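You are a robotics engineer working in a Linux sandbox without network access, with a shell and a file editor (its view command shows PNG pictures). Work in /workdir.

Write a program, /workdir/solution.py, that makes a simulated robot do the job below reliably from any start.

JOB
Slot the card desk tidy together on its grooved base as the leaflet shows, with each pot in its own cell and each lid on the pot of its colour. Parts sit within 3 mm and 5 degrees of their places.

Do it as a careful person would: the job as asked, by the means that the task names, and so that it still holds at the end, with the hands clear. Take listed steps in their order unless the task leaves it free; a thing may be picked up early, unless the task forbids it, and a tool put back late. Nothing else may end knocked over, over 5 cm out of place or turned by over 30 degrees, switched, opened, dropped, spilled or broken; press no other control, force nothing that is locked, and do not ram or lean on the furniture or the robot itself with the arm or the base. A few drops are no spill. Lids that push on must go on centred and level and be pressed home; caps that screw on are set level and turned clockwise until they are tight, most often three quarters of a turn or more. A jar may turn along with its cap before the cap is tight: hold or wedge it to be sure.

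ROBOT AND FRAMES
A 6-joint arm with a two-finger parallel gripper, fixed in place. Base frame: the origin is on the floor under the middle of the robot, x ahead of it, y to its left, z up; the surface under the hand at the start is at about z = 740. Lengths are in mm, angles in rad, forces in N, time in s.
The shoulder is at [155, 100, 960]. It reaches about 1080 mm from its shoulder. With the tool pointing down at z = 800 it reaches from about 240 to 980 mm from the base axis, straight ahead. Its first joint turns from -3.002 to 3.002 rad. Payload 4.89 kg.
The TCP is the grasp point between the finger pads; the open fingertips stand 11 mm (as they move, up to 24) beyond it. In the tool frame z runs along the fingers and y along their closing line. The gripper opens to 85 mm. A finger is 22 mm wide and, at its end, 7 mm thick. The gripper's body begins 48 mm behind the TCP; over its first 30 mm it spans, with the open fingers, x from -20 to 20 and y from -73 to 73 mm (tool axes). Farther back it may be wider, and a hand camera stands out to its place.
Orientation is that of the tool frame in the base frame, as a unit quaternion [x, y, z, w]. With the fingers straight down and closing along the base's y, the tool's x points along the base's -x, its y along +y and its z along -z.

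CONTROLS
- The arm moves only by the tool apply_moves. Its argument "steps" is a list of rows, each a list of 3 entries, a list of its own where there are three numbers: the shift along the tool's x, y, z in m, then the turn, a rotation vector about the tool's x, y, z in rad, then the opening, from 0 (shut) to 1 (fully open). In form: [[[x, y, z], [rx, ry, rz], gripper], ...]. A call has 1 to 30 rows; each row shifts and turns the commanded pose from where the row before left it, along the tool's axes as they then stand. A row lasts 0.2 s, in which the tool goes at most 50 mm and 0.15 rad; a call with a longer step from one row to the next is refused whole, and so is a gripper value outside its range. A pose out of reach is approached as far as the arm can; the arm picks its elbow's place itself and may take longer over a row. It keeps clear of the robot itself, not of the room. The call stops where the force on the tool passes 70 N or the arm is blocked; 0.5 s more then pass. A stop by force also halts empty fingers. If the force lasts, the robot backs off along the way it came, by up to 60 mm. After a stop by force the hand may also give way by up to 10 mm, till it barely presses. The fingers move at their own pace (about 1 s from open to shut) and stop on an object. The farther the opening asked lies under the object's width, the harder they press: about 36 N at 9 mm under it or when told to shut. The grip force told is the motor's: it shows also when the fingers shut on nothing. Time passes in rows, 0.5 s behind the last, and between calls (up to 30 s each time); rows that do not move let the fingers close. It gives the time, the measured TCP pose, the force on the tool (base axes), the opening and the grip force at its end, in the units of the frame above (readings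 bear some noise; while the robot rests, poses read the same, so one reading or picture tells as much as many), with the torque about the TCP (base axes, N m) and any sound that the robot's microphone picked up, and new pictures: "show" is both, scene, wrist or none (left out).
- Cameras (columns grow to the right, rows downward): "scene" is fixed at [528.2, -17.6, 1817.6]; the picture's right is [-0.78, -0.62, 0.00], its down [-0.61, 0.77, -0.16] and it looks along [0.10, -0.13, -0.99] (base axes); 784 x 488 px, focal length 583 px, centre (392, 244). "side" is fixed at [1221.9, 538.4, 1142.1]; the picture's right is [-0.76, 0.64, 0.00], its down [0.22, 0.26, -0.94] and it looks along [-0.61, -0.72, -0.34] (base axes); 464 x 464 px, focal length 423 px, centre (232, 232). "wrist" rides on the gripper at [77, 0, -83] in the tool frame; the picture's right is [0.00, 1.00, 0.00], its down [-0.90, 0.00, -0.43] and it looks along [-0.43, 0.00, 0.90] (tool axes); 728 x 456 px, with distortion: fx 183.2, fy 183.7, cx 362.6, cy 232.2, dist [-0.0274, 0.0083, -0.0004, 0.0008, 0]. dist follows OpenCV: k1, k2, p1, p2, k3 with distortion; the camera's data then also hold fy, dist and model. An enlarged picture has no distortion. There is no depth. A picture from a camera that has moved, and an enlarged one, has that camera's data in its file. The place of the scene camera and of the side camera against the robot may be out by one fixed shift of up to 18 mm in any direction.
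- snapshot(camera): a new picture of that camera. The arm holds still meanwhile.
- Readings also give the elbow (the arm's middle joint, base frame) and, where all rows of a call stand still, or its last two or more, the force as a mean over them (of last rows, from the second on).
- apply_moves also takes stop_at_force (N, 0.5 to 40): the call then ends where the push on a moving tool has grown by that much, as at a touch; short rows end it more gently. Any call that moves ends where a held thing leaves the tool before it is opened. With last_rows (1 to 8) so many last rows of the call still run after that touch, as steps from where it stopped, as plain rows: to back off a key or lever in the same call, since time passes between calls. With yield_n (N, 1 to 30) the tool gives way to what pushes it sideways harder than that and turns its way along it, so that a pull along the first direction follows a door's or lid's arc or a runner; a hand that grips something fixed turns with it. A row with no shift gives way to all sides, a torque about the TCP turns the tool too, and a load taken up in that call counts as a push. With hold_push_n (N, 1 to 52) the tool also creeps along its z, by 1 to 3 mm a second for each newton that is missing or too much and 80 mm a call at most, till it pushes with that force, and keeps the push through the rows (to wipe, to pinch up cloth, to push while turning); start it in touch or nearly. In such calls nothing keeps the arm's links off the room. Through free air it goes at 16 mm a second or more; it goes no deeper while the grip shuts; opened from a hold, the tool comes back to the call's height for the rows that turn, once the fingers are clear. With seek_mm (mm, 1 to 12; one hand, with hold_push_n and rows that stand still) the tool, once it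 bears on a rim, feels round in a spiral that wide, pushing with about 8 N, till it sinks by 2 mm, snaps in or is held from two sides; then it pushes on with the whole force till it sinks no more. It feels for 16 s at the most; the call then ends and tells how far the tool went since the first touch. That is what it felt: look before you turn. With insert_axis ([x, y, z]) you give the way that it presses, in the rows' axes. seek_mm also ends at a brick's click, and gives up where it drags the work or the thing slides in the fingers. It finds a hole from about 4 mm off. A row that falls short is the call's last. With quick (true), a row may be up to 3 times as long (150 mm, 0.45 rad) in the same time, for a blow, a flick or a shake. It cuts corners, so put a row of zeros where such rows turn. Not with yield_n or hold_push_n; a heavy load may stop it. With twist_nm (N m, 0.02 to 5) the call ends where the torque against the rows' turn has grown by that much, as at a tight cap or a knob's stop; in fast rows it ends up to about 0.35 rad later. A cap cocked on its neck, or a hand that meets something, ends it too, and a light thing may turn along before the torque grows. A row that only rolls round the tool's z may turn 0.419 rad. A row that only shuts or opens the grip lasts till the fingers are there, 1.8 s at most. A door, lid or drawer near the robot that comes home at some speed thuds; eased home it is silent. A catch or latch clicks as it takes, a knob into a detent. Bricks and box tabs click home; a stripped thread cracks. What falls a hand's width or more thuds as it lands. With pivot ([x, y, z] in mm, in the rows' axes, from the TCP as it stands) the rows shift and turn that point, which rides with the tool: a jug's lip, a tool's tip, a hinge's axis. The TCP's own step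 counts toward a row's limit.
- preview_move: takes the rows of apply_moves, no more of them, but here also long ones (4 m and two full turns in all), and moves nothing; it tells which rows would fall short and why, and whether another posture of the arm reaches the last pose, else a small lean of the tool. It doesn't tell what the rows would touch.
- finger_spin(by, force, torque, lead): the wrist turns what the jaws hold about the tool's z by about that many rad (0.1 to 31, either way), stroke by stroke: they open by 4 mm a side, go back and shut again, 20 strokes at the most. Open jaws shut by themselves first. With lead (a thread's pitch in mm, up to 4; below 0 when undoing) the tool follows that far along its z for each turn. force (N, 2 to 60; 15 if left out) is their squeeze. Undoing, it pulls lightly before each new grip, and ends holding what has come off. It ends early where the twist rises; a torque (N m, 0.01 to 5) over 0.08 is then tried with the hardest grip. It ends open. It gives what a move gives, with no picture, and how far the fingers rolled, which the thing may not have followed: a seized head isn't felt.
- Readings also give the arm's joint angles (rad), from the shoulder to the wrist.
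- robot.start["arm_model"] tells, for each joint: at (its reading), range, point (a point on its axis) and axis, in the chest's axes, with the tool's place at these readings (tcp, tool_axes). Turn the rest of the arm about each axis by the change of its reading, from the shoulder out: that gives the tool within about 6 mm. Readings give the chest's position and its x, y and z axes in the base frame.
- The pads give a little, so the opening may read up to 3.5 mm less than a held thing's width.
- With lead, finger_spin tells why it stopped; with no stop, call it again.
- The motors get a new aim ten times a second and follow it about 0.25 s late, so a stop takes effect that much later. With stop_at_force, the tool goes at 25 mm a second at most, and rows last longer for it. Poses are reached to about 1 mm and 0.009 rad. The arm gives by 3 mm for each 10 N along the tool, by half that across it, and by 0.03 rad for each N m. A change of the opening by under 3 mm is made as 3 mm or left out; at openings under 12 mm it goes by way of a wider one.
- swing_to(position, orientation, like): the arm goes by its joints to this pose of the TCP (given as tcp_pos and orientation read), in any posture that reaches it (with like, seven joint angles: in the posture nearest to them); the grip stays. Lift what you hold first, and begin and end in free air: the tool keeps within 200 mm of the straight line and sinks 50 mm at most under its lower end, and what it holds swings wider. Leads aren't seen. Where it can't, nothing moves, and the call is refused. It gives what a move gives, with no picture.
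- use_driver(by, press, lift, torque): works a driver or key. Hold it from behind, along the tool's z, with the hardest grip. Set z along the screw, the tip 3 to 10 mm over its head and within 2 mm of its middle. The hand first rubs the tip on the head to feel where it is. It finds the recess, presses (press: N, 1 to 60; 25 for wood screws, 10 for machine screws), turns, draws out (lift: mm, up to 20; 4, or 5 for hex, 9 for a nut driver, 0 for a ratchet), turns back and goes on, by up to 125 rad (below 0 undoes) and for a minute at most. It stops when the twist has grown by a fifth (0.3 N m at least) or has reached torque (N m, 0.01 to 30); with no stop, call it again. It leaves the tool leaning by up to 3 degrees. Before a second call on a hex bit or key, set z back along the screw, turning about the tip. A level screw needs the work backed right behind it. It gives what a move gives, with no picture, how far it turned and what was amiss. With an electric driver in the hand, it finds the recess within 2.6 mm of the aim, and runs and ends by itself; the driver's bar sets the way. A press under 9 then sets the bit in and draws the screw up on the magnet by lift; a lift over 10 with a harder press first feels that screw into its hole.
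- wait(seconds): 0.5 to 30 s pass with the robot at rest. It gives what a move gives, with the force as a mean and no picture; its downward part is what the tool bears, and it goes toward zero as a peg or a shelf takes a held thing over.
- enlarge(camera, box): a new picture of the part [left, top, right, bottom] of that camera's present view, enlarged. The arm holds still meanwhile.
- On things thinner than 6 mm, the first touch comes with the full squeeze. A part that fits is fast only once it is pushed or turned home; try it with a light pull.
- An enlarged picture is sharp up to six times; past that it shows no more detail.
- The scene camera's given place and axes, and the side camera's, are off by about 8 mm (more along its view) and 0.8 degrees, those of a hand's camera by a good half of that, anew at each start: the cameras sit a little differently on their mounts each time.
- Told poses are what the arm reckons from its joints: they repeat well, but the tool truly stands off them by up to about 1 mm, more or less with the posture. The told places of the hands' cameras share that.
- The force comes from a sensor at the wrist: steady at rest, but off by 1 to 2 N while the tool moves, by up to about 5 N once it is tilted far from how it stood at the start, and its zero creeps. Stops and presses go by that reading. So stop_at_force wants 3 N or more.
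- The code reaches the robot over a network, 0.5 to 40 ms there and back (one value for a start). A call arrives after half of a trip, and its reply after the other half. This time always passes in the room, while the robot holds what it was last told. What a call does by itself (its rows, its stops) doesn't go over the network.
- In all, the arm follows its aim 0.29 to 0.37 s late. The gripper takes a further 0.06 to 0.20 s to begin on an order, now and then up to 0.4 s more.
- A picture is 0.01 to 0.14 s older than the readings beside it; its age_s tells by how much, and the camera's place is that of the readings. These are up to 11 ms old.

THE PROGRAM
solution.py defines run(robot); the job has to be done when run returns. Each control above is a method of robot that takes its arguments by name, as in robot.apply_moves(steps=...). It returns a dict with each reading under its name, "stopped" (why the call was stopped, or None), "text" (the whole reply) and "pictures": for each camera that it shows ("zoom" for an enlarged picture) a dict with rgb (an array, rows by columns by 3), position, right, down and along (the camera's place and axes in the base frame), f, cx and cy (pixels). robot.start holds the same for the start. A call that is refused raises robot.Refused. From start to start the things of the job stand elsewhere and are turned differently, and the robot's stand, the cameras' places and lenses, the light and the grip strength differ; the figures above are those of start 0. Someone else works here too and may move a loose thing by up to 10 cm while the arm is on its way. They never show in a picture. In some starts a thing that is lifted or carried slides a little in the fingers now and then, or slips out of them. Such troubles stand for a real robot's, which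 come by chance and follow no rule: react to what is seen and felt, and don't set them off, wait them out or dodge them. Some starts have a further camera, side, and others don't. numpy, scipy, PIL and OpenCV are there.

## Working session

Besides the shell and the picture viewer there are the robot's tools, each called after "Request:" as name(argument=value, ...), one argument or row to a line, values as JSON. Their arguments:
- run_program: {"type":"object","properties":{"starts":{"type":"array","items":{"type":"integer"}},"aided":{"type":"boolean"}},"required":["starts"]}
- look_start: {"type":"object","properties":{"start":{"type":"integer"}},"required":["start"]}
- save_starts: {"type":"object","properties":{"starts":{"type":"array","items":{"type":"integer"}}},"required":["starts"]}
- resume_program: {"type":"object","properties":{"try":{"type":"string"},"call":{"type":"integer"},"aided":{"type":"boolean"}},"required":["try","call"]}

Start 0 reads:
clock: 0.0
tcp_pos: [464.1, -198.0, 987.5]
orientation: [0.0, 1.0, -0.001, 0.0]
force: [0.0, 0.0, 0.0]
ft_torque: [0.0, 0.0, 0.0]
finger_gap: 85.2
grip_force: 0.0
joint angles: [-0.757, -0.073, 0.0, 2.049, 1.977, 1.571, -0.757]
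elbow: [41.9, 26.0, 1384.0]
chest position: [-0.1, -0.1, 960.0]
chest axes: [[1.0, -0.0002, 0.0], [0.0002, 1.0, 0.0], [0.0, 0.0, 1.0]]
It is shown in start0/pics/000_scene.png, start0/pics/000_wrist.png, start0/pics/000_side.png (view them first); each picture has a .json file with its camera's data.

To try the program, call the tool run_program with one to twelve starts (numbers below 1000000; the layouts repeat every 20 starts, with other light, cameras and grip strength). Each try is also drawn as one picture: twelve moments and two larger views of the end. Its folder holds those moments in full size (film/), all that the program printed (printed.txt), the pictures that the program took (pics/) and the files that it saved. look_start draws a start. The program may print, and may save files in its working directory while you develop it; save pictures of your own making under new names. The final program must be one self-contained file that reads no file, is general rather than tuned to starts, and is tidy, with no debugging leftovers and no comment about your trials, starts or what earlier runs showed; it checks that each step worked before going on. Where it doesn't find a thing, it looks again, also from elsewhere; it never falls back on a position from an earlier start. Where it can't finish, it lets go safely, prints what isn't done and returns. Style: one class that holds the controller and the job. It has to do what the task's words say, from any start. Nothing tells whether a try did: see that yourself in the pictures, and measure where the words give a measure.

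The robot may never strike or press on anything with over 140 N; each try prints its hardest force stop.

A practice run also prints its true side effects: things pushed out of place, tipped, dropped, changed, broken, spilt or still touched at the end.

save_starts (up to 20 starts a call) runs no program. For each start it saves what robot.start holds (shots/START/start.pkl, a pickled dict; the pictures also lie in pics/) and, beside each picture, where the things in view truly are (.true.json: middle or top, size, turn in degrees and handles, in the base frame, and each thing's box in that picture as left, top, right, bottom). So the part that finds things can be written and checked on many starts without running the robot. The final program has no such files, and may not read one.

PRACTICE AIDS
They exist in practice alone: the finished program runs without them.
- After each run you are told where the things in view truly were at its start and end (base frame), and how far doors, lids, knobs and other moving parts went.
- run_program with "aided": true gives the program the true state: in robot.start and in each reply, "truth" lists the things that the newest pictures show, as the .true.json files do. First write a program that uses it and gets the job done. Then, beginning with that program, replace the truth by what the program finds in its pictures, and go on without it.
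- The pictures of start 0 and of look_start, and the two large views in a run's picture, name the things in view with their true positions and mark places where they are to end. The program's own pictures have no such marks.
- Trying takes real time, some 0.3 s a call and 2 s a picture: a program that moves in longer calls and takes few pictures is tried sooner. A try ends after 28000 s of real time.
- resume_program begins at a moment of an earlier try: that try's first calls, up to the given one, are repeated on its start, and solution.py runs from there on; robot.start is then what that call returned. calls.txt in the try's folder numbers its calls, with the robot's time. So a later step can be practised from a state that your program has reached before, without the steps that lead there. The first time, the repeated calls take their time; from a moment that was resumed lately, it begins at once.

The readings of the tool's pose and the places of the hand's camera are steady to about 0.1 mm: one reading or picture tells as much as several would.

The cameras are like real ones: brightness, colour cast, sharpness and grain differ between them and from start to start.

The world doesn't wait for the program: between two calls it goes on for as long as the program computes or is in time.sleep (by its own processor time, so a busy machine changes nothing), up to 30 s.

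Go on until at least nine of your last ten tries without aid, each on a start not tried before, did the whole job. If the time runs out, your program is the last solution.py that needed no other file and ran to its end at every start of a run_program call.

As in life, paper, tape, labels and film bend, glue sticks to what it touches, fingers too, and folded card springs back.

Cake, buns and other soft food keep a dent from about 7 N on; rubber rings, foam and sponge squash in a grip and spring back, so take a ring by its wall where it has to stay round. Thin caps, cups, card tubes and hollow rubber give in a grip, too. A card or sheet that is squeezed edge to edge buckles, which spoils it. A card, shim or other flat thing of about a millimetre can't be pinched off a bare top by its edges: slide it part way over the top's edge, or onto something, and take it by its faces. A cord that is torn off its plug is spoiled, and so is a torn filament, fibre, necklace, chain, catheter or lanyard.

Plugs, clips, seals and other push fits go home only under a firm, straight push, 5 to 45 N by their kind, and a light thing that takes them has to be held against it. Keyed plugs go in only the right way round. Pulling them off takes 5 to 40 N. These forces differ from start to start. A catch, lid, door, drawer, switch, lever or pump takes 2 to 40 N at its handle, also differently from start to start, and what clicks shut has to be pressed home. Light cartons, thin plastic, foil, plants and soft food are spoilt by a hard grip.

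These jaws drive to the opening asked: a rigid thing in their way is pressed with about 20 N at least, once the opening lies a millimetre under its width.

```bash
cd /workdir; ls -laR . | head -50; cat start0/pics/*.json; nproc; free -g
```

```text
.:
total 16
drwxr-xr-x  4 agent agent 4096 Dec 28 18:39 .
drwxr-xr-x 22 root  root  4096 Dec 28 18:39 ..
drwxr-xr-x  2 agent agent 4096 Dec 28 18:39 pics
drwxr-xr-x  3 agent agent 4096 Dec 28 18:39 start0

./pics:
total 8
drwxr-xr-x 2 agent agent 4096 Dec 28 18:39 .
drwxr-xr-x 4 agent agent 4096 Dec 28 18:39 ..

./start0:
total 12
drwxr-xr-x 3 agent agent 4096 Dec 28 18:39 .
drwxr-xr-x 4 agent agent 4096 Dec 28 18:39 ..
drwxr-xr-x 2 agent agent 4096 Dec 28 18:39 pics

./start0/pics:
total 1324
drwxr-xr-x 2 agent agent   4096 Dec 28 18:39 .
drwxr-xr-x 3 agent agent   4096 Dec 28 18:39 ..
-rw-r--r-- 1 agent agent    196 Jan  1  1970 000_scene.json
-rw-r--r-- 1 agent agent 551466 Jan  1  1970 000_scene.png
-rw-r--r-- 1 agent agent    197 Jan  1  1970 000_side.json
-rw-r--r-- 1 agent agent 351848 Jan  1  1970 000_side.png
-rw-r--r-- 1 agent agent    275 Jan  1  1970 000_wrist.json
-rw-r--r-- 1 agent agent 429021 Jan  1  1970 000_wrist.png
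{"position": [528.2, -17.6, 1817.6], "right": [-0.7835, -0.6214, 0.0], "down": [-0.6134, 0.7733, -0.1605], "along": [0.0997, -0.1257, -0.987], "f": 583.3, "cx": 392.0, "cy": 244.0, "age_s": 0.025}{"position": [1221.9, 538.4, 1142.1], "right": [-0.7647, 0.6444, 0.0], "down": [0.2204, 0.2616, -0.9397], "along": [-0.6055, -0.7186, -0.3421], "f": 422.7, "cx": 232.0, "cy": 232.0, "age_s": 0.039}{"position": [386.8, -197.8, 1070.3], "right": [0.0006, 1.0, -0.0011], "down": [0.9023, -0.0001, 0.4309], "along": [0.4309, -0.0013, -0.9024], "f": 183.2, "cx": 362.6, "cy": 232.2, "fy": 183.7, "dist": [-0.0274, 0.0083, -0.0004, 0.0008, 0], "model": "radial", "age_s": 0.033}2
               total        used        free      shared  buff/cache   available
Mem:               3           0           3           0           0           3
Swap:              0           0           0
```

View /workdir/start0/pics/000_scene.png

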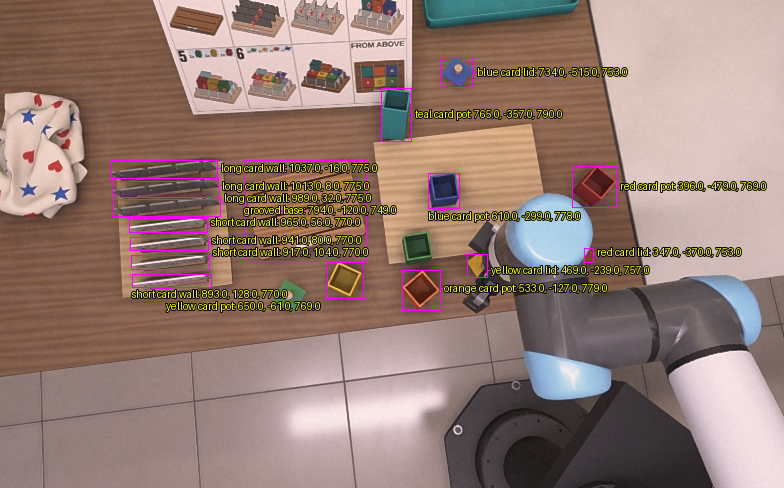

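View /workdir/start0/pics/000_wrist.png

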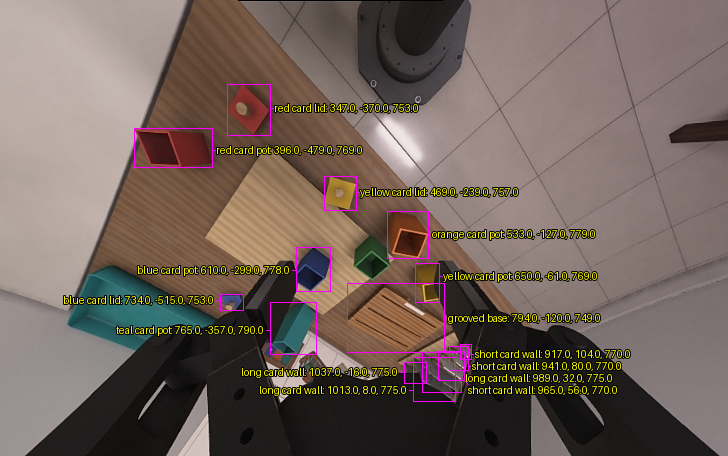

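View /workdir/start0/pics/000_side.png

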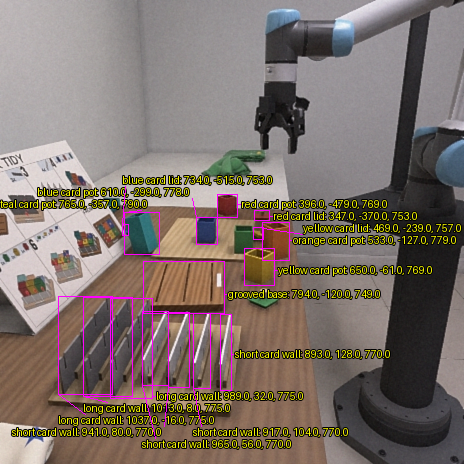

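Request:
save_starts(
  starts=[0,1,2,3,4,5,6,7,8,9,10,11,12,13,14,15,16,17,18,19],
)

```text
shots/0: start.pkl, pics/000_scene.true.json, pics/000_wrist.true.json, pics/000_side.true.json
shots/1: start.pkl, pics/000_scene.true.json, pics/000_wrist.true.json, pics/000_side.true.json
shots/2: start.pkl, pics/000_scene.true.json, pics/000_wrist.true.json, pics/000_side.true.json
shots/3: start.pkl, pics/000_scene.true.json, pics/000_wrist.true.json, pics/000_side.true.json
shots/4: start.pkl, pics/000_scene.true.json, pics/000_wrist.true.json, pics/000_side.true.json
shots/5: start.pkl, pics/000_scene.true.json, pics/000_wrist.true.json, pics/000_side.true.json
shots/6: start.pkl, pics/000_scene.true.json, pics/000_wrist.true.json, pics/000_side.true.json
shots/7: start.pkl, pics/000_scene.true.json, pics/000_wrist.true.json, pics/000_side.true.json
shots/8: start.pkl, pics/000_scene.true.json, pics/000_wrist.true.json, pics/000_side.true.json
shots/9: start.pkl, pics/000_scene.true.json, pics/000_wrist.true.json, pics/000_side.true.json
shots/10: start.pkl, pics/000_scene.true.json, pics/000_wrist.true.json, pics/000_side.true.json
shots/11: start.pkl, pics/000_scene.true.json, pics/000_wrist.true.json, pics/000_side.true.json
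shots/12: start.pkl, pics/000_scene.true.json, pics/000_wrist.true.json, pics/000_side.true.json
shots/13: start.pkl, pics/000_scene.true.json, pics/000_wrist.true.json, pics/000_side.true.json
shots/14: start.pkl, pics/000_scene.true.json, pics/000_wrist.true.json, pics/000_side.true.json
shots/15: start.pkl, pics/000_scene.true.json, pics/000_wrist.true.json, pics/000_side.true.json
shots/16: start.pkl, pics/000_scene.true.json, pics/000_wrist.true.json, pics/000_side.true.json
shots/17: start.pkl, pics/000_scene.true.json, pics/000_wrist.true.json, pics/000_side.true.json
shots/18: start.pkl, pics/000_scene.true.json, pics/000_wrist.true.json, pics/000_side.true.json
shots/19: start.pkl, pics/000_scene.true.json, pics/000_wrist.true.json, pics/000_side.true.json
```

```bash
cd /workdir; ls -R shots/0; cat shots/0/pics/000_scene.true.json; echo; python3 -c "
import pickle
d=pickle.load(open('shots/0/start.pkl','rb'))
for k,v in d.items():
    if k=='pictures':
        for c,p in v.items(): print(c,{kk:(vv if kk!='rgb' else vv.shape) for kk,vv in p.items()})
    else: print(k,v)
"; python3 -c "import cv2,scipy,numpy,sys;print(cv2.__version__,scipy.__version__,numpy.__version__,sys.version)"; pip list 2>/dev/null
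```

```text
shots/0:
pics
start.pkl

shots/0/pics:
000_scene.json
000_scene.png
000_scene.true.json
000_side.json
000_side.png
000_side.true.json
000_wrist.json
000_wrist.png
000_wrist.true.json
{"time_s": 0.0, "things": [{"name": "grooved base", "centre": [794.0, -120.0, 749.0], "size": [200.0, 146.0, 18.0], "yaw": -128.0, "tilt": 0, "foot_top_z": [740.0, 758.0], "box": [244, 160, 366, 261]}, {"name": "long card wall", "centre": [989.0, 32.0, 775.0], "size": [176.0, 3.0, 52.0], "yaw": -135.0, "tilt": 0, "foot_top_z": [749.0, 801.0], "box": [113, 197, 220, 216]}, {"name": "long card wall", "centre": [1013.0, 8.0, 775.0], "size": [176.0, 3.0, 52.0], "yaw": -135.0, "tilt": 0, "foot_top_z": [749.0, 801.0], "box": [112, 178, 218, 199]}, {"name": "long card wall", "centre": [1037.0, -16.0, 775.0], "size": [176.0, 3.0, 52.0], "yaw": -135.0, "tilt": 0, "foot_top_z": [749.0, 801.0], "box": [111, 160, 217, 181]}, {"name": "short card wall", "centre": [893.0, 128.0, 770.0], "size": [126.0, 3.0, 42.0], "yaw": -135.0, "tilt": 0, "foot_top_z": [749.0, 791.0], "box": [132, 274, 211, 287]}, {"name": "short card wall", "centre": [917.0, 104.0, 770.0], "size": [126.0, 3.0, 42.0], "yaw": -135.0, "tilt": 0, "foot_top_z": [749.0, 791.0], "box": [131, 255, 209, 269]}, {"name": "short card wall", "centre": [941.0, 80.0, 770.0], "size": [126.0, 3.0, 42.0], "yaw": -135.0, "tilt": 0, "foot_top_z": [749.0, 791.0], "box": [130, 237, 208, 250]}, {"name": "short card wall", "centre": [965.0, 56.0, 770.0], "size": [126.0, 3.0, 42.0], "yaw": -135.0, "tilt": 0, "foot_top_z": [749.0, 791.0], "box": [129, 218, 207, 232]}, {"name": "teal card pot", "centre": [765.0, -357.0, 790.0], "size": [45.0, 45.0, 92.0], "yaw": -61.0, "tilt": 13, "foot_top_z": [740.0, 840.0], "box": [381, 88, 411, 141]}, {"name": "orange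 card pot", "centre": [533.0, -127.0, 779.0], "size": [45.0, 45.0, 78.0], "yaw": -12.0, "tilt": 0, "foot_top_z": [740.0, 818.0], "box": [402, 270, 440, 310]}, {"name": "blue card pot", "centre": [610.0, -299.0, 778.0], "size": [45.0, 45.0, 58.0], "yaw": -134.0, "tilt": 0, "foot_top_z": [749.0, 807.0], "box": [428, 173, 459, 208]}, {"name": "blue card lid", "centre": [734.0, -515.0, 753.0], "size": [45.0, 45.0, 26.0], "yaw": 92.0, "tilt": 0, "foot_top_z": [740.0, 766.0], "box": [441, 57, 473, 87]}, {"name": "red card pot", "centre": [396.0, -479.0, 769.0], "size": [45.0, 45.0, 58.0], "yaw": -3.0, "tilt": 0, "foot_top_z": [740.0, 798.0], "box": [572, 166, 616, 207]}, {"name": "red card lid", "centre": [347.0, -370.0, 753.0], "size": [45.0, 45.0, 26.0], "yaw": 134.0, "tilt": 0, "foot_top_z": [740.0, 766.0], "box": [584, 248, 593, 262]}, {"name": "yellow card pot", "centre": [650.0, -61.0, 769.0], "size": [45.0, 45.0, 58.0], "yaw": -167.0, "tilt": 0, "foot_top_z": [740.0, 798.0], "box": [327, 262, 363, 298]}, {"name": "yellow card lid", "centre": [469.0, -239.0, 757.0], "size": [45.0, 45.0, 26.0], "yaw": -17.0, "tilt": 16, "foot_top_z": [739.0, 776.0], "box": [467, 254, 487, 277]}]}
stopped None
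text clock: 0.0
tcp_pos: [464.1, -198.0, 987.5]
orientation: [0.0, 1.0, -0.001, 0.0]
force: [0.0, 0.0, 0.0]
ft_torque: [0.0, 0.0, 0.0]
finger_gap: 85.2
grip_force: 0.0
joint angles: [-0.757, -0.073, 0.0, 2.049, 1.977, 1.571, -0.757]
elbow: [41.9, 26.0, 1384.0]
chest position: [-0.1, -0.1, 960.0]
chest axes: [[1.0, -0.0002, 0.0], [0.0002, 1.0, 0.0], [0.0, 0.0, 1.0]]
clock 0.0
tcp_pos [464.1, -198.0, 987.5]
orientation [0.0, 1.0, -0.001, 0.0]
force [0.0, 0.0, 0.0]
ft_torque [0.0, 0.0, 0.0]
finger_gap 85.2
grip_force 0.0
joint angles [-0.757, -0.073, 0.0, 2.049, 1.977, 1.571, -0.757]
elbow [41.9, 26.0, 1384.0]
chest position [-0.1, -0.1, 960.0]
chest axes [[1.0, -0.0002, 0.0], [0.0002, 1.0, 0.0], [0.0, 0.0, 1.0]]
scene {'position': array([ 528.2,  -17.6, 1817.6]), 'right': array([-0.7835, -0.6214,  0.    ]), 'down': array([-0.6134,  0.7733, -0.1605]), 'along': array([ 0.0997, -0.1257, -0.987 ]), 'f': 583.3, 'cx': 392.0, 'cy': 244.0, 'age_s': 0.025, 'rgb': (488, 784, 3)}
wrist {'position': array([ 386.8, -197.8, 1070.3]), 'right': array([ 6.0e-04,  1.0e+00, -1.1e-03]), 'down': array([ 9.023e-01, -1.000e-04,  4.309e-01]), 'along': array([ 0.4309, -0.0013, -0.9024]), 'f': 183.2, 'cx': 362.6, 'cy': 232.2, 'fy': 183.7, 'dist': array([-0.0274,  0.0083, -0.0004,  0.0008,  0.    ]), 'model': 'radial', 'age_s': 0.033, 'rgb': (456, 728, 3)}
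side {'position': array([1221.9,  538.4, 1142.1]), 'right': array([-0.7647,  0.6444,  0.    ]), 'down': array([ 0.2204,  0.2616, -0.9397]), 'along': array([-0.6055, -0.7186, -0.3421]), 'f': 422.7, 'cx': 232.0, 'cy': 232.0, 'age_s': 0.039, 'rgb': (464, 464, 3)}
arm_model {'at': [-0.75712, -0.07295, 0.0, 2.04867, 1.97693, 1.57167, -0.7566], 'range': [[-2.96706, 2.96706], [-1.65806, 1.95477], [0.0, 0.0], [0.03491, 2.86234], [-1.15192, 4.76475], [-2.96706, 2.96706], [-3.05433, 3.05433]], 'point': [[60.0, 0.0, 0.0], [154.8, 100.3, 0.0], [154.8, 100.3, 0.0], [42.3, 26.4, 423.9], [304.2, -221.1, 269.5], [391.4, -128.8, 269.5], [464.1, -197.6, 169.6]], 'axis': [[0.0, 0.0, 1.0], [0.6868, 0.7269, 0.0], [0.0, 0.0, 0.0], [0.6868, 0.7269, 0.0], [-0.6868, -0.7269, 0.0], [-0.7269, 0.6868, -0.0013], [0.0003, -0.0015, -1.0]], 'slides': [False, False, False, False, False, False, False], 'tcp': [464.2, -197.8, 27.6], 'tool_axes': [[-1.0, 0.0004, -0.0003], [0.0004, 1.0, -0.0015], [0.0003, -0.0015, -1.0]]}
4.12.0 1.16.1 2.3.5 3.13.15 (main, Aug  5 2026, 12:25:43) [GCC 15.3.0]
```

```bash
cd /workdir; python3 -c "
import cv2,numpy as np
for k in range(0,20,4):
    ims=[cv2.imread(f'shots/{i}/pics/000_scene.png') for i in range(k,k+4)]
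    print([i.shape for i in ims])
    cv2.imwrite(f'pics/m{k}.png',np.vstack([np.hstack(ims[:2]),np.hstack(ims[2:])]))
"
python3 - <<'E'
import json,pickle
for s in range(20):
    d=pickle.load(open(f'shots/{s}/start.pkl','rb'))
    print('==',s,d['tcp_pos'],d['orientation'],list(d['pictures']),d['chest position'],d['arm_model']['point'][1], d['pictures']['scene']['position'],d['pictures']['scene']['f'],d['pictures']['wrist']['f'])
    T={}
    for c in ['scene','wrist','side']:
        for t in json.load(open(f'shots/{s}/pics/000_{c}.true.json'))['things']:
            T[(t['name'],tuple(t['centre']))]=t
    if s<4:
      for k,t in sorted(T.items()): print('  ',t['name'],t['centre'],t['size'],t['yaw'],t['tilt'],t['foot_top_z'])
E
```

```text
[(488, 784, 3), (488, 784, 3), (488, 784, 3), (488, 784, 3)]
[(488, 784, 3), (488, 784, 3), (488, 784, 3), (488, 784, 3)]
[(488, 784, 3), (488, 784, 3), (488, 784, 3), (488, 784, 3)]
[(488, 784, 3), (488, 784, 3), (488, 784, 3), (488, 784, 3)]
[(488, 784, 3), (488, 784, 3), (488, 784, 3), (488, 784, 3)]
== 0 [464.1, -198.0, 987.5] [0.0, 1.0, -0.001, 0.0] ['scene', 'wrist', 'side'] [-0.1, -0.1, 960.0] [154.8, 100.3, 0.0] [ 528.2  -17.6 1817.6] 583.3 183.2
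   blue card lid [734.0, -515.0, 753.0] [45.0, 45.0, 26.0] 92.0 0 [740.0, 766.0]
   blue card pot [610.0, -299.0, 778.0] [45.0, 45.0, 58.0] -134.0 0 [749.0, 807.0]
   grooved base [794.0, -120.0, 749.0] [200.0, 146.0, 18.0] -128.0 0 [740.0, 758.0]
   long card wall [989.0, 32.0, 775.0] [176.0, 3.0, 52.0] -135.0 0 [749.0, 801.0]
   long card wall [1013.0, 8.0, 775.0] [176.0, 3.0, 52.0] -135.0 0 [749.0, 801.0]
   long card wall [1037.0, -16.0, 775.0] [176.0, 3.0, 52.0] -135.0 0 [749.0, 801.0]
   orange card pot [533.0, -127.0, 779.0] [45.0, 45.0, 78.0] -12.0 0 [740.0, 818.0]
   red card lid [347.0, -370.0, 753.0] [45.0, 45.0, 26.0] 134.0 0 [740.0, 766.0]
   red card pot [396.0, -479.0, 769.0] [45.0, 45.0, 58.0] -3.0 0 [740.0, 798.0]
   short card wall [893.0, 128.0, 770.0] [126.0, 3.0, 42.0] -135.0 0 [749.0, 791.0]
   short card wall [917.0, 104.0, 770.0] [126.0, 3.0, 42.0] -135.0 0 [749.0, 791.0]
   short card wall [941.0, 80.0, 770.0] [126.0, 3.0, 42.0] -135.0 0 [749.0, 791.0]
   short card wall [965.0, 56.0, 770.0] [126.0, 3.0, 42.0] -135.0 0 [749.0, 791.0]
   teal card pot [765.0, -357.0, 790.0] [45.0, 45.0, 92.0] -61.0 13 [740.0, 840.0]
   yellow card lid [469.0, -239.0, 757.0] [45.0, 45.0, 26.0] -17.0 16 [739.0, 776.0]
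   yellow card pot [650.0, -61.0, 769.0] [45.0, 45.0, 58.0] -167.0 0 [740.0, 798.0]
== 1 [607.2, -208.8, 989.6] [0.0, 1.0, 0.0, 0.0] ['scene', 'wrist', 'side'] [0.1, -0.1, 959.8] [137.3, 114.3, 0.0] [ 560.9 -118.4 2119.7] 638.1 183.2
   blue card lid [26.0, -367.0, 759.0] [45.0, 45.0, 26.0] 118.0 26 [738.0, 781.0]
   blue card pot [220.0, -493.0, 778.0] [45.0, 45.0, 58.0] -179.0 0 [749.0, 807.0]
   grooved base [482.0, -495.0, 749.0] [200.0, 146.0, 18.0] 176.0 0 [740.0, 758.0]
   long card wall [722.0, -595.0, 775.0] [176.0, 3.0, 52.0] 180.0 0 [749.0, 801.0]
   long card wall [722.0, -561.0, 775.0] [176.0, 3.0, 52.0] 180.0 0 [749.0, 801.0]
   long card wall [722.0, -527.0, 775.0] [176.0, 3.0, 52.0] 180.0 0 [749.0, 801.0]
   orange card pot [290.0, -381.0, 788.0] [45.0, 45.0, 78.0] 78.0 0 [749.0, 827.0]
   red card lid [75.0, -563.0, 762.0] [45.0, 45.0, 26.0] -121.0 0 [749.0, 775.0]
   red card pot [172.0, -689.0, 769.0] [45.0, 45.0, 58.0] 61.0 0 [740.0, 798.0]
   short card wall [722.0, -493.0, 770.0] [126.0, 3.0, 42.0] 180.0 0 [749.0, 791.0]
   short card wall [722.0, -459.0, 770.0] [126.0, 3.0, 42.0] 180.0 0 [749.0, 791.0]
   short card wall [722.0, -425.0, 770.0] [126.0, 3.0, 42.0] 180.0 0 [749.0, 791.0]
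   short card wall [722.0, -391.0, 770.0] [126.0, 3.0, 42.0] 180.0 0 [749.0, 791.0]
   teal card pot [392.0, -335.0, 786.0] [45.0, 45.0, 92.0] -148.0 0 [740.0, 832.0]
   yellow card lid [202.0, -300.0, 753.0] [45.0, 45.0, 26.0] 122.0 0 [740.0, 766.0]
   yellow card pot [534.0, -354.0, 769.0] [45.0, 45.0, 58.0] 28.0 0 [740.0, 798.0]
== 2 [524.8, 197.2, 1020.6] [0.0, 1.0, 0.0, 0.001] ['scene', 'wrist', 'side'] [-0.1, 0.0, 959.8] [41.8, 136.8, 0.0] [ 333.2  -69.  1852.9] 422.6 183.2
   blue card lid [708.0, 150.0, 753.0] [45.0, 45.0, 26.0] -92.0 0 [740.0, 766.0]
   blue card pot [579.0, -190.0, 778.0] [45.0, 45.0, 58.0] -136.0 0 [749.0, 807.0]
   grooved base [746.0, -8.0, 749.0] [200.0, 146.0, 18.0] -135.0 0 [740.0, 758.0]
   long card wall [949.0, 130.0, 775.0] [176.0, 3.0, 52.0] -137.0 0 [749.0, 801.0]
   long card wall [973.0, 105.0, 775.0] [176.0, 3.0, 52.0] -137.0 0 [749.0, 801.0]
   long card wall [996.0, 80.0, 775.0] [176.0, 3.0, 52.0] -137.0 0 [749.0, 801.0]
   orange card pot [806.0, -146.0, 779.0] [45.0, 45.0, 78.0] 114.0 0 [740.0, 818.0]
   red card lid [626.0, -332.0, 758.0] [45.0, 45.0, 26.0] -94.0 13 [739.0, 778.0]
   red card pot [409.0, -79.0, 769.0] [45.0, 45.0, 58.0] 164.0 0 [740.0, 798.0]
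   short card wall [857.0, 230.0, 770.0] [126.0, 3.0, 42.0] -137.0 0 [749.0, 791.0]
   short card wall [880.0, 205.0, 770.0] [126.0, 3.0, 42.0] -137.0 0 [749.0, 791.0]
   short card wall [903.0, 180.0, 770.0] [126.0, 3.0, 42.0] -137.0 0 [749.0, 791.0]
   short card wall [926.0, 155.0, 770.0] [126.0, 3.0, 42.0] -137.0 0 [749.0, 791.0]
   teal card pot [302.0, -232.0, 786.0] [45.0, 45.0, 92.0] -41.0 0 [740.0, 832.0]
   yellow card lid [692.0, -199.0, 762.0] [45.0, 45.0, 26.0] -2.0 0 [749.0, 775.0]
   yellow card pot [578.0, 54.0, 769.0] [45.0, 45.0, 58.0] -3.0 0 [740.0, 798.0]
== 3 [603.1, -179.7, 1073.3] [0.0, 1.0, 0.0, 0.0] ['scene', 'wrist', 'side'] [0.0, 0.1, 960.1] [132.8, 117.2, 0.0] [ 806.2 -479.7 2095.7] 670.4 183.2
   blue card lid [480.0, -193.0, 762.0] [45.0, 45.0, 26.0] 88.0 0 [749.0, 775.0]
   blue card pot [469.0, -299.0, 778.0] [45.0, 45.0, 58.0] -134.0 0 [749.0, 807.0]
   grooved base [643.0, -117.0, 749.0] [200.0, 146.0, 18.0] -138.0 0 [740.0, 758.0]
   long card wall [841.0, 20.0, 775.0] [176.0, 3.0, 52.0] -138.0 0 [749.0, 801.0]
   long card wall [863.0, -5.0, 775.0] [176.0, 3.0, 52.0] -138.0 0 [749.0, 801.0]
   long card wall [886.0, -31.0, 775.0] [176.0, 3.0, 52.0] -138.0 0 [749.0, 801.0]
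   orange card pot [708.0, -276.0, 779.0] [45.0, 45.0, 78.0] -50.0 0 [740.0, 818.0]
   red card lid [576.0, 11.0, 753.0] [45.0, 45.0, 26.0] 141.0 0 [740.0, 766.0]
   red card pot [346.0, -470.0, 775.0] [45.0, 45.0, 58.0] 154.0 14 [740.0, 810.0]
   short card wall [750.0, 121.0, 770.0] [126.0, 3.0, 42.0] -138.0 0 [749.0, 791.0]
   short card wall [773.0, 96.0, 770.0] [126.0, 3.0, 42.0] -138.0 0 [749.0, 791.0]
   short card wall [795.0, 71.0, 770.0] [126.0, 3.0, 42.0] -138.0 0 [749.0, 791.0]
   short card wall [818.0, 45.0, 770.0] [126.0, 3.0, 42.0] -138.0 0 [749.0, 791.0]
   teal card pot [373.0, -325.0, 795.0] [45.0, 45.0, 92.0] -19.0 0 [749.0, 841.0]
   yellow card lid [342.0, -218.0, 754.0] [45.0, 45.0, 26.0] -88.0 3 [740.0, 769.0]
   yellow card pot [588.0, -531.0, 769.0] [45.0, 45.0, 58.0] -88.0 0 [740.0, 798.0]
== 4 [363.7, 433.4, 1035.3] [-0.001, 1.0, 0.0, 0.0] ['scene', 'wrist', 'side'] [0.2, 0.0, 960.1] [-29.2, 105.3, 0.0] [ 640.3  404.2 1823.1] 485.1 183.2
== 5 [605.5, -222.2, 1043.9] [0.001, 1.0, 0.0, 0.0] ['scene', 'wrist', 'side'] [0.1, -0.2, 960.0] [139.8, 112.6, 0.0] [ 547.5 -562.9 1799.4] 459.8 183.2
== 6 [519.6, 209.6, 1023.5] [0.0, 1.0, 0.0, 0.0] ['scene', 'wrist', 'side'] [0.1, -0.1, 960.0] [38.1, 136.2, 0.0] [ 570.8  163.8 1802.9] 479.1 183.2
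== 7 [310.9, -431.8, 1078.0] [0.0, 1.0, 0.0, 0.0] ['scene', 'wrist', 'side'] [0.1, -0.2, 960.1] [193.5, 34.8, 0.0] [ 450.3  -38.1 1832.7] 551.5 183.2
== 8 [629.3, -43.2, 1044.8] [0.0, 1.0, 0.0, 0.0] ['scene', 'wrist', 'side'] [0.1, 0.1, 960.1] [102.4, 131.3, 0.0] [ 708.5 -466.1 1760.1] 635.8 183.2
== 9 [159.4, -503.6, 1045.6] [0.0, 1.0, 0.0, -0.001] ['scene', 'wrist', 'side'] [-0.0, -0.0, 960.0] [197.7, -9.5, 0.0] [ 476.4 -540.6 2197.8] 657.4 183.2
== 10 [413.5, -475.4, 1085.5] [0.0, 1.0, 0.0, 0.0] ['scene', 'wrist', 'side'] [0.2, -0.2, 960.1] [186.5, 55.1, 0.0] [ 457.2   46.4 1803.5] 563.8 183.2
== 11 [569.7, -242.8, 1087.8] [0.0, 1.0, 0.0, 0.0] ['scene', 'wrist', 'side'] [0.3, 0.2, 960.0] [147.2, 107.0, 0.0] [ 493.1  -32.3 2162.3] 670.4 183.2
== 12 [426.8, -226.3, 1067.7] [0.0, 1.0, 0.001, 0.001] ['scene', 'wrist', 'side'] [0.1, -0.0, 959.9] [165.5, 89.0, 0.0] [ 637.6   96.1 1828.5] 449.0 183.2
== 13 [603.1, 86.8, 1007.2] [0.0, 1.0, 0.0, 0.0] ['scene', 'wrist', 'side'] [-0.1, 0.0, 960.0] [72.0, 137.5, 0.0] [ 555.8 -222.9 1825.2] 404.2 183.2
== 14 [514.4, -144.9, 1011.2] [0.0, 1.0, 0.0, 0.0] ['scene', 'wrist', 'side'] [-0.1, -0.1, 960.1] [137.2, 114.4, 0.0] [ 301.1 -123.7 2120.7] 670.4 183.2
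== 15 [421.7, -108.7, 995.5] [0.0, 1.0, 0.0, 0.0] ['scene', 'wrist', 'side'] [-0.2, 0.1, 959.8] [144.0, 109.5, 0.0] [ 487.7  208.6 1781.6] 448.5 183.2
== 16 [526.7, 191.6, 1083.1] [0.0, 1.0, 0.0, 0.0] ['scene', 'wrist', 'side'] [-0.1, 0.0, 960.0] [43.3, 137.0, 0.0] [ 237.4 -113.5 1773.4] 584.5 183.2
== 17 [230.2, -385.2, 1052.4] [0.0, 1.0, 0.0, 0.0] ['scene', 'wrist', 'side'] [-0.1, -0.0, 960.0] [197.4, 12.7, 0.0] [ 244.1  -73.4 1784.7] 472.4 183.2
== 18 [388.3, -309.8, 998.7] [0.0, 1.0, 0.0, 0.0] ['scene', 'wrist', 'side'] [-0.0, 0.0, 960.0] [180.2, 67.7, 0.0] [ 633.2  255.2 1750.1] 402.7 183.2
== 19 [451.2, -51.2, 1008.7] [-0.001, 1.0, -0.002, 0.0] ['scene', 'wrist', 'side'] [-0.0, 0.0, 960.1] [123.1, 122.7, 0.0] [ 379.8  -51.4 1818.7] 600.0 183.2
```

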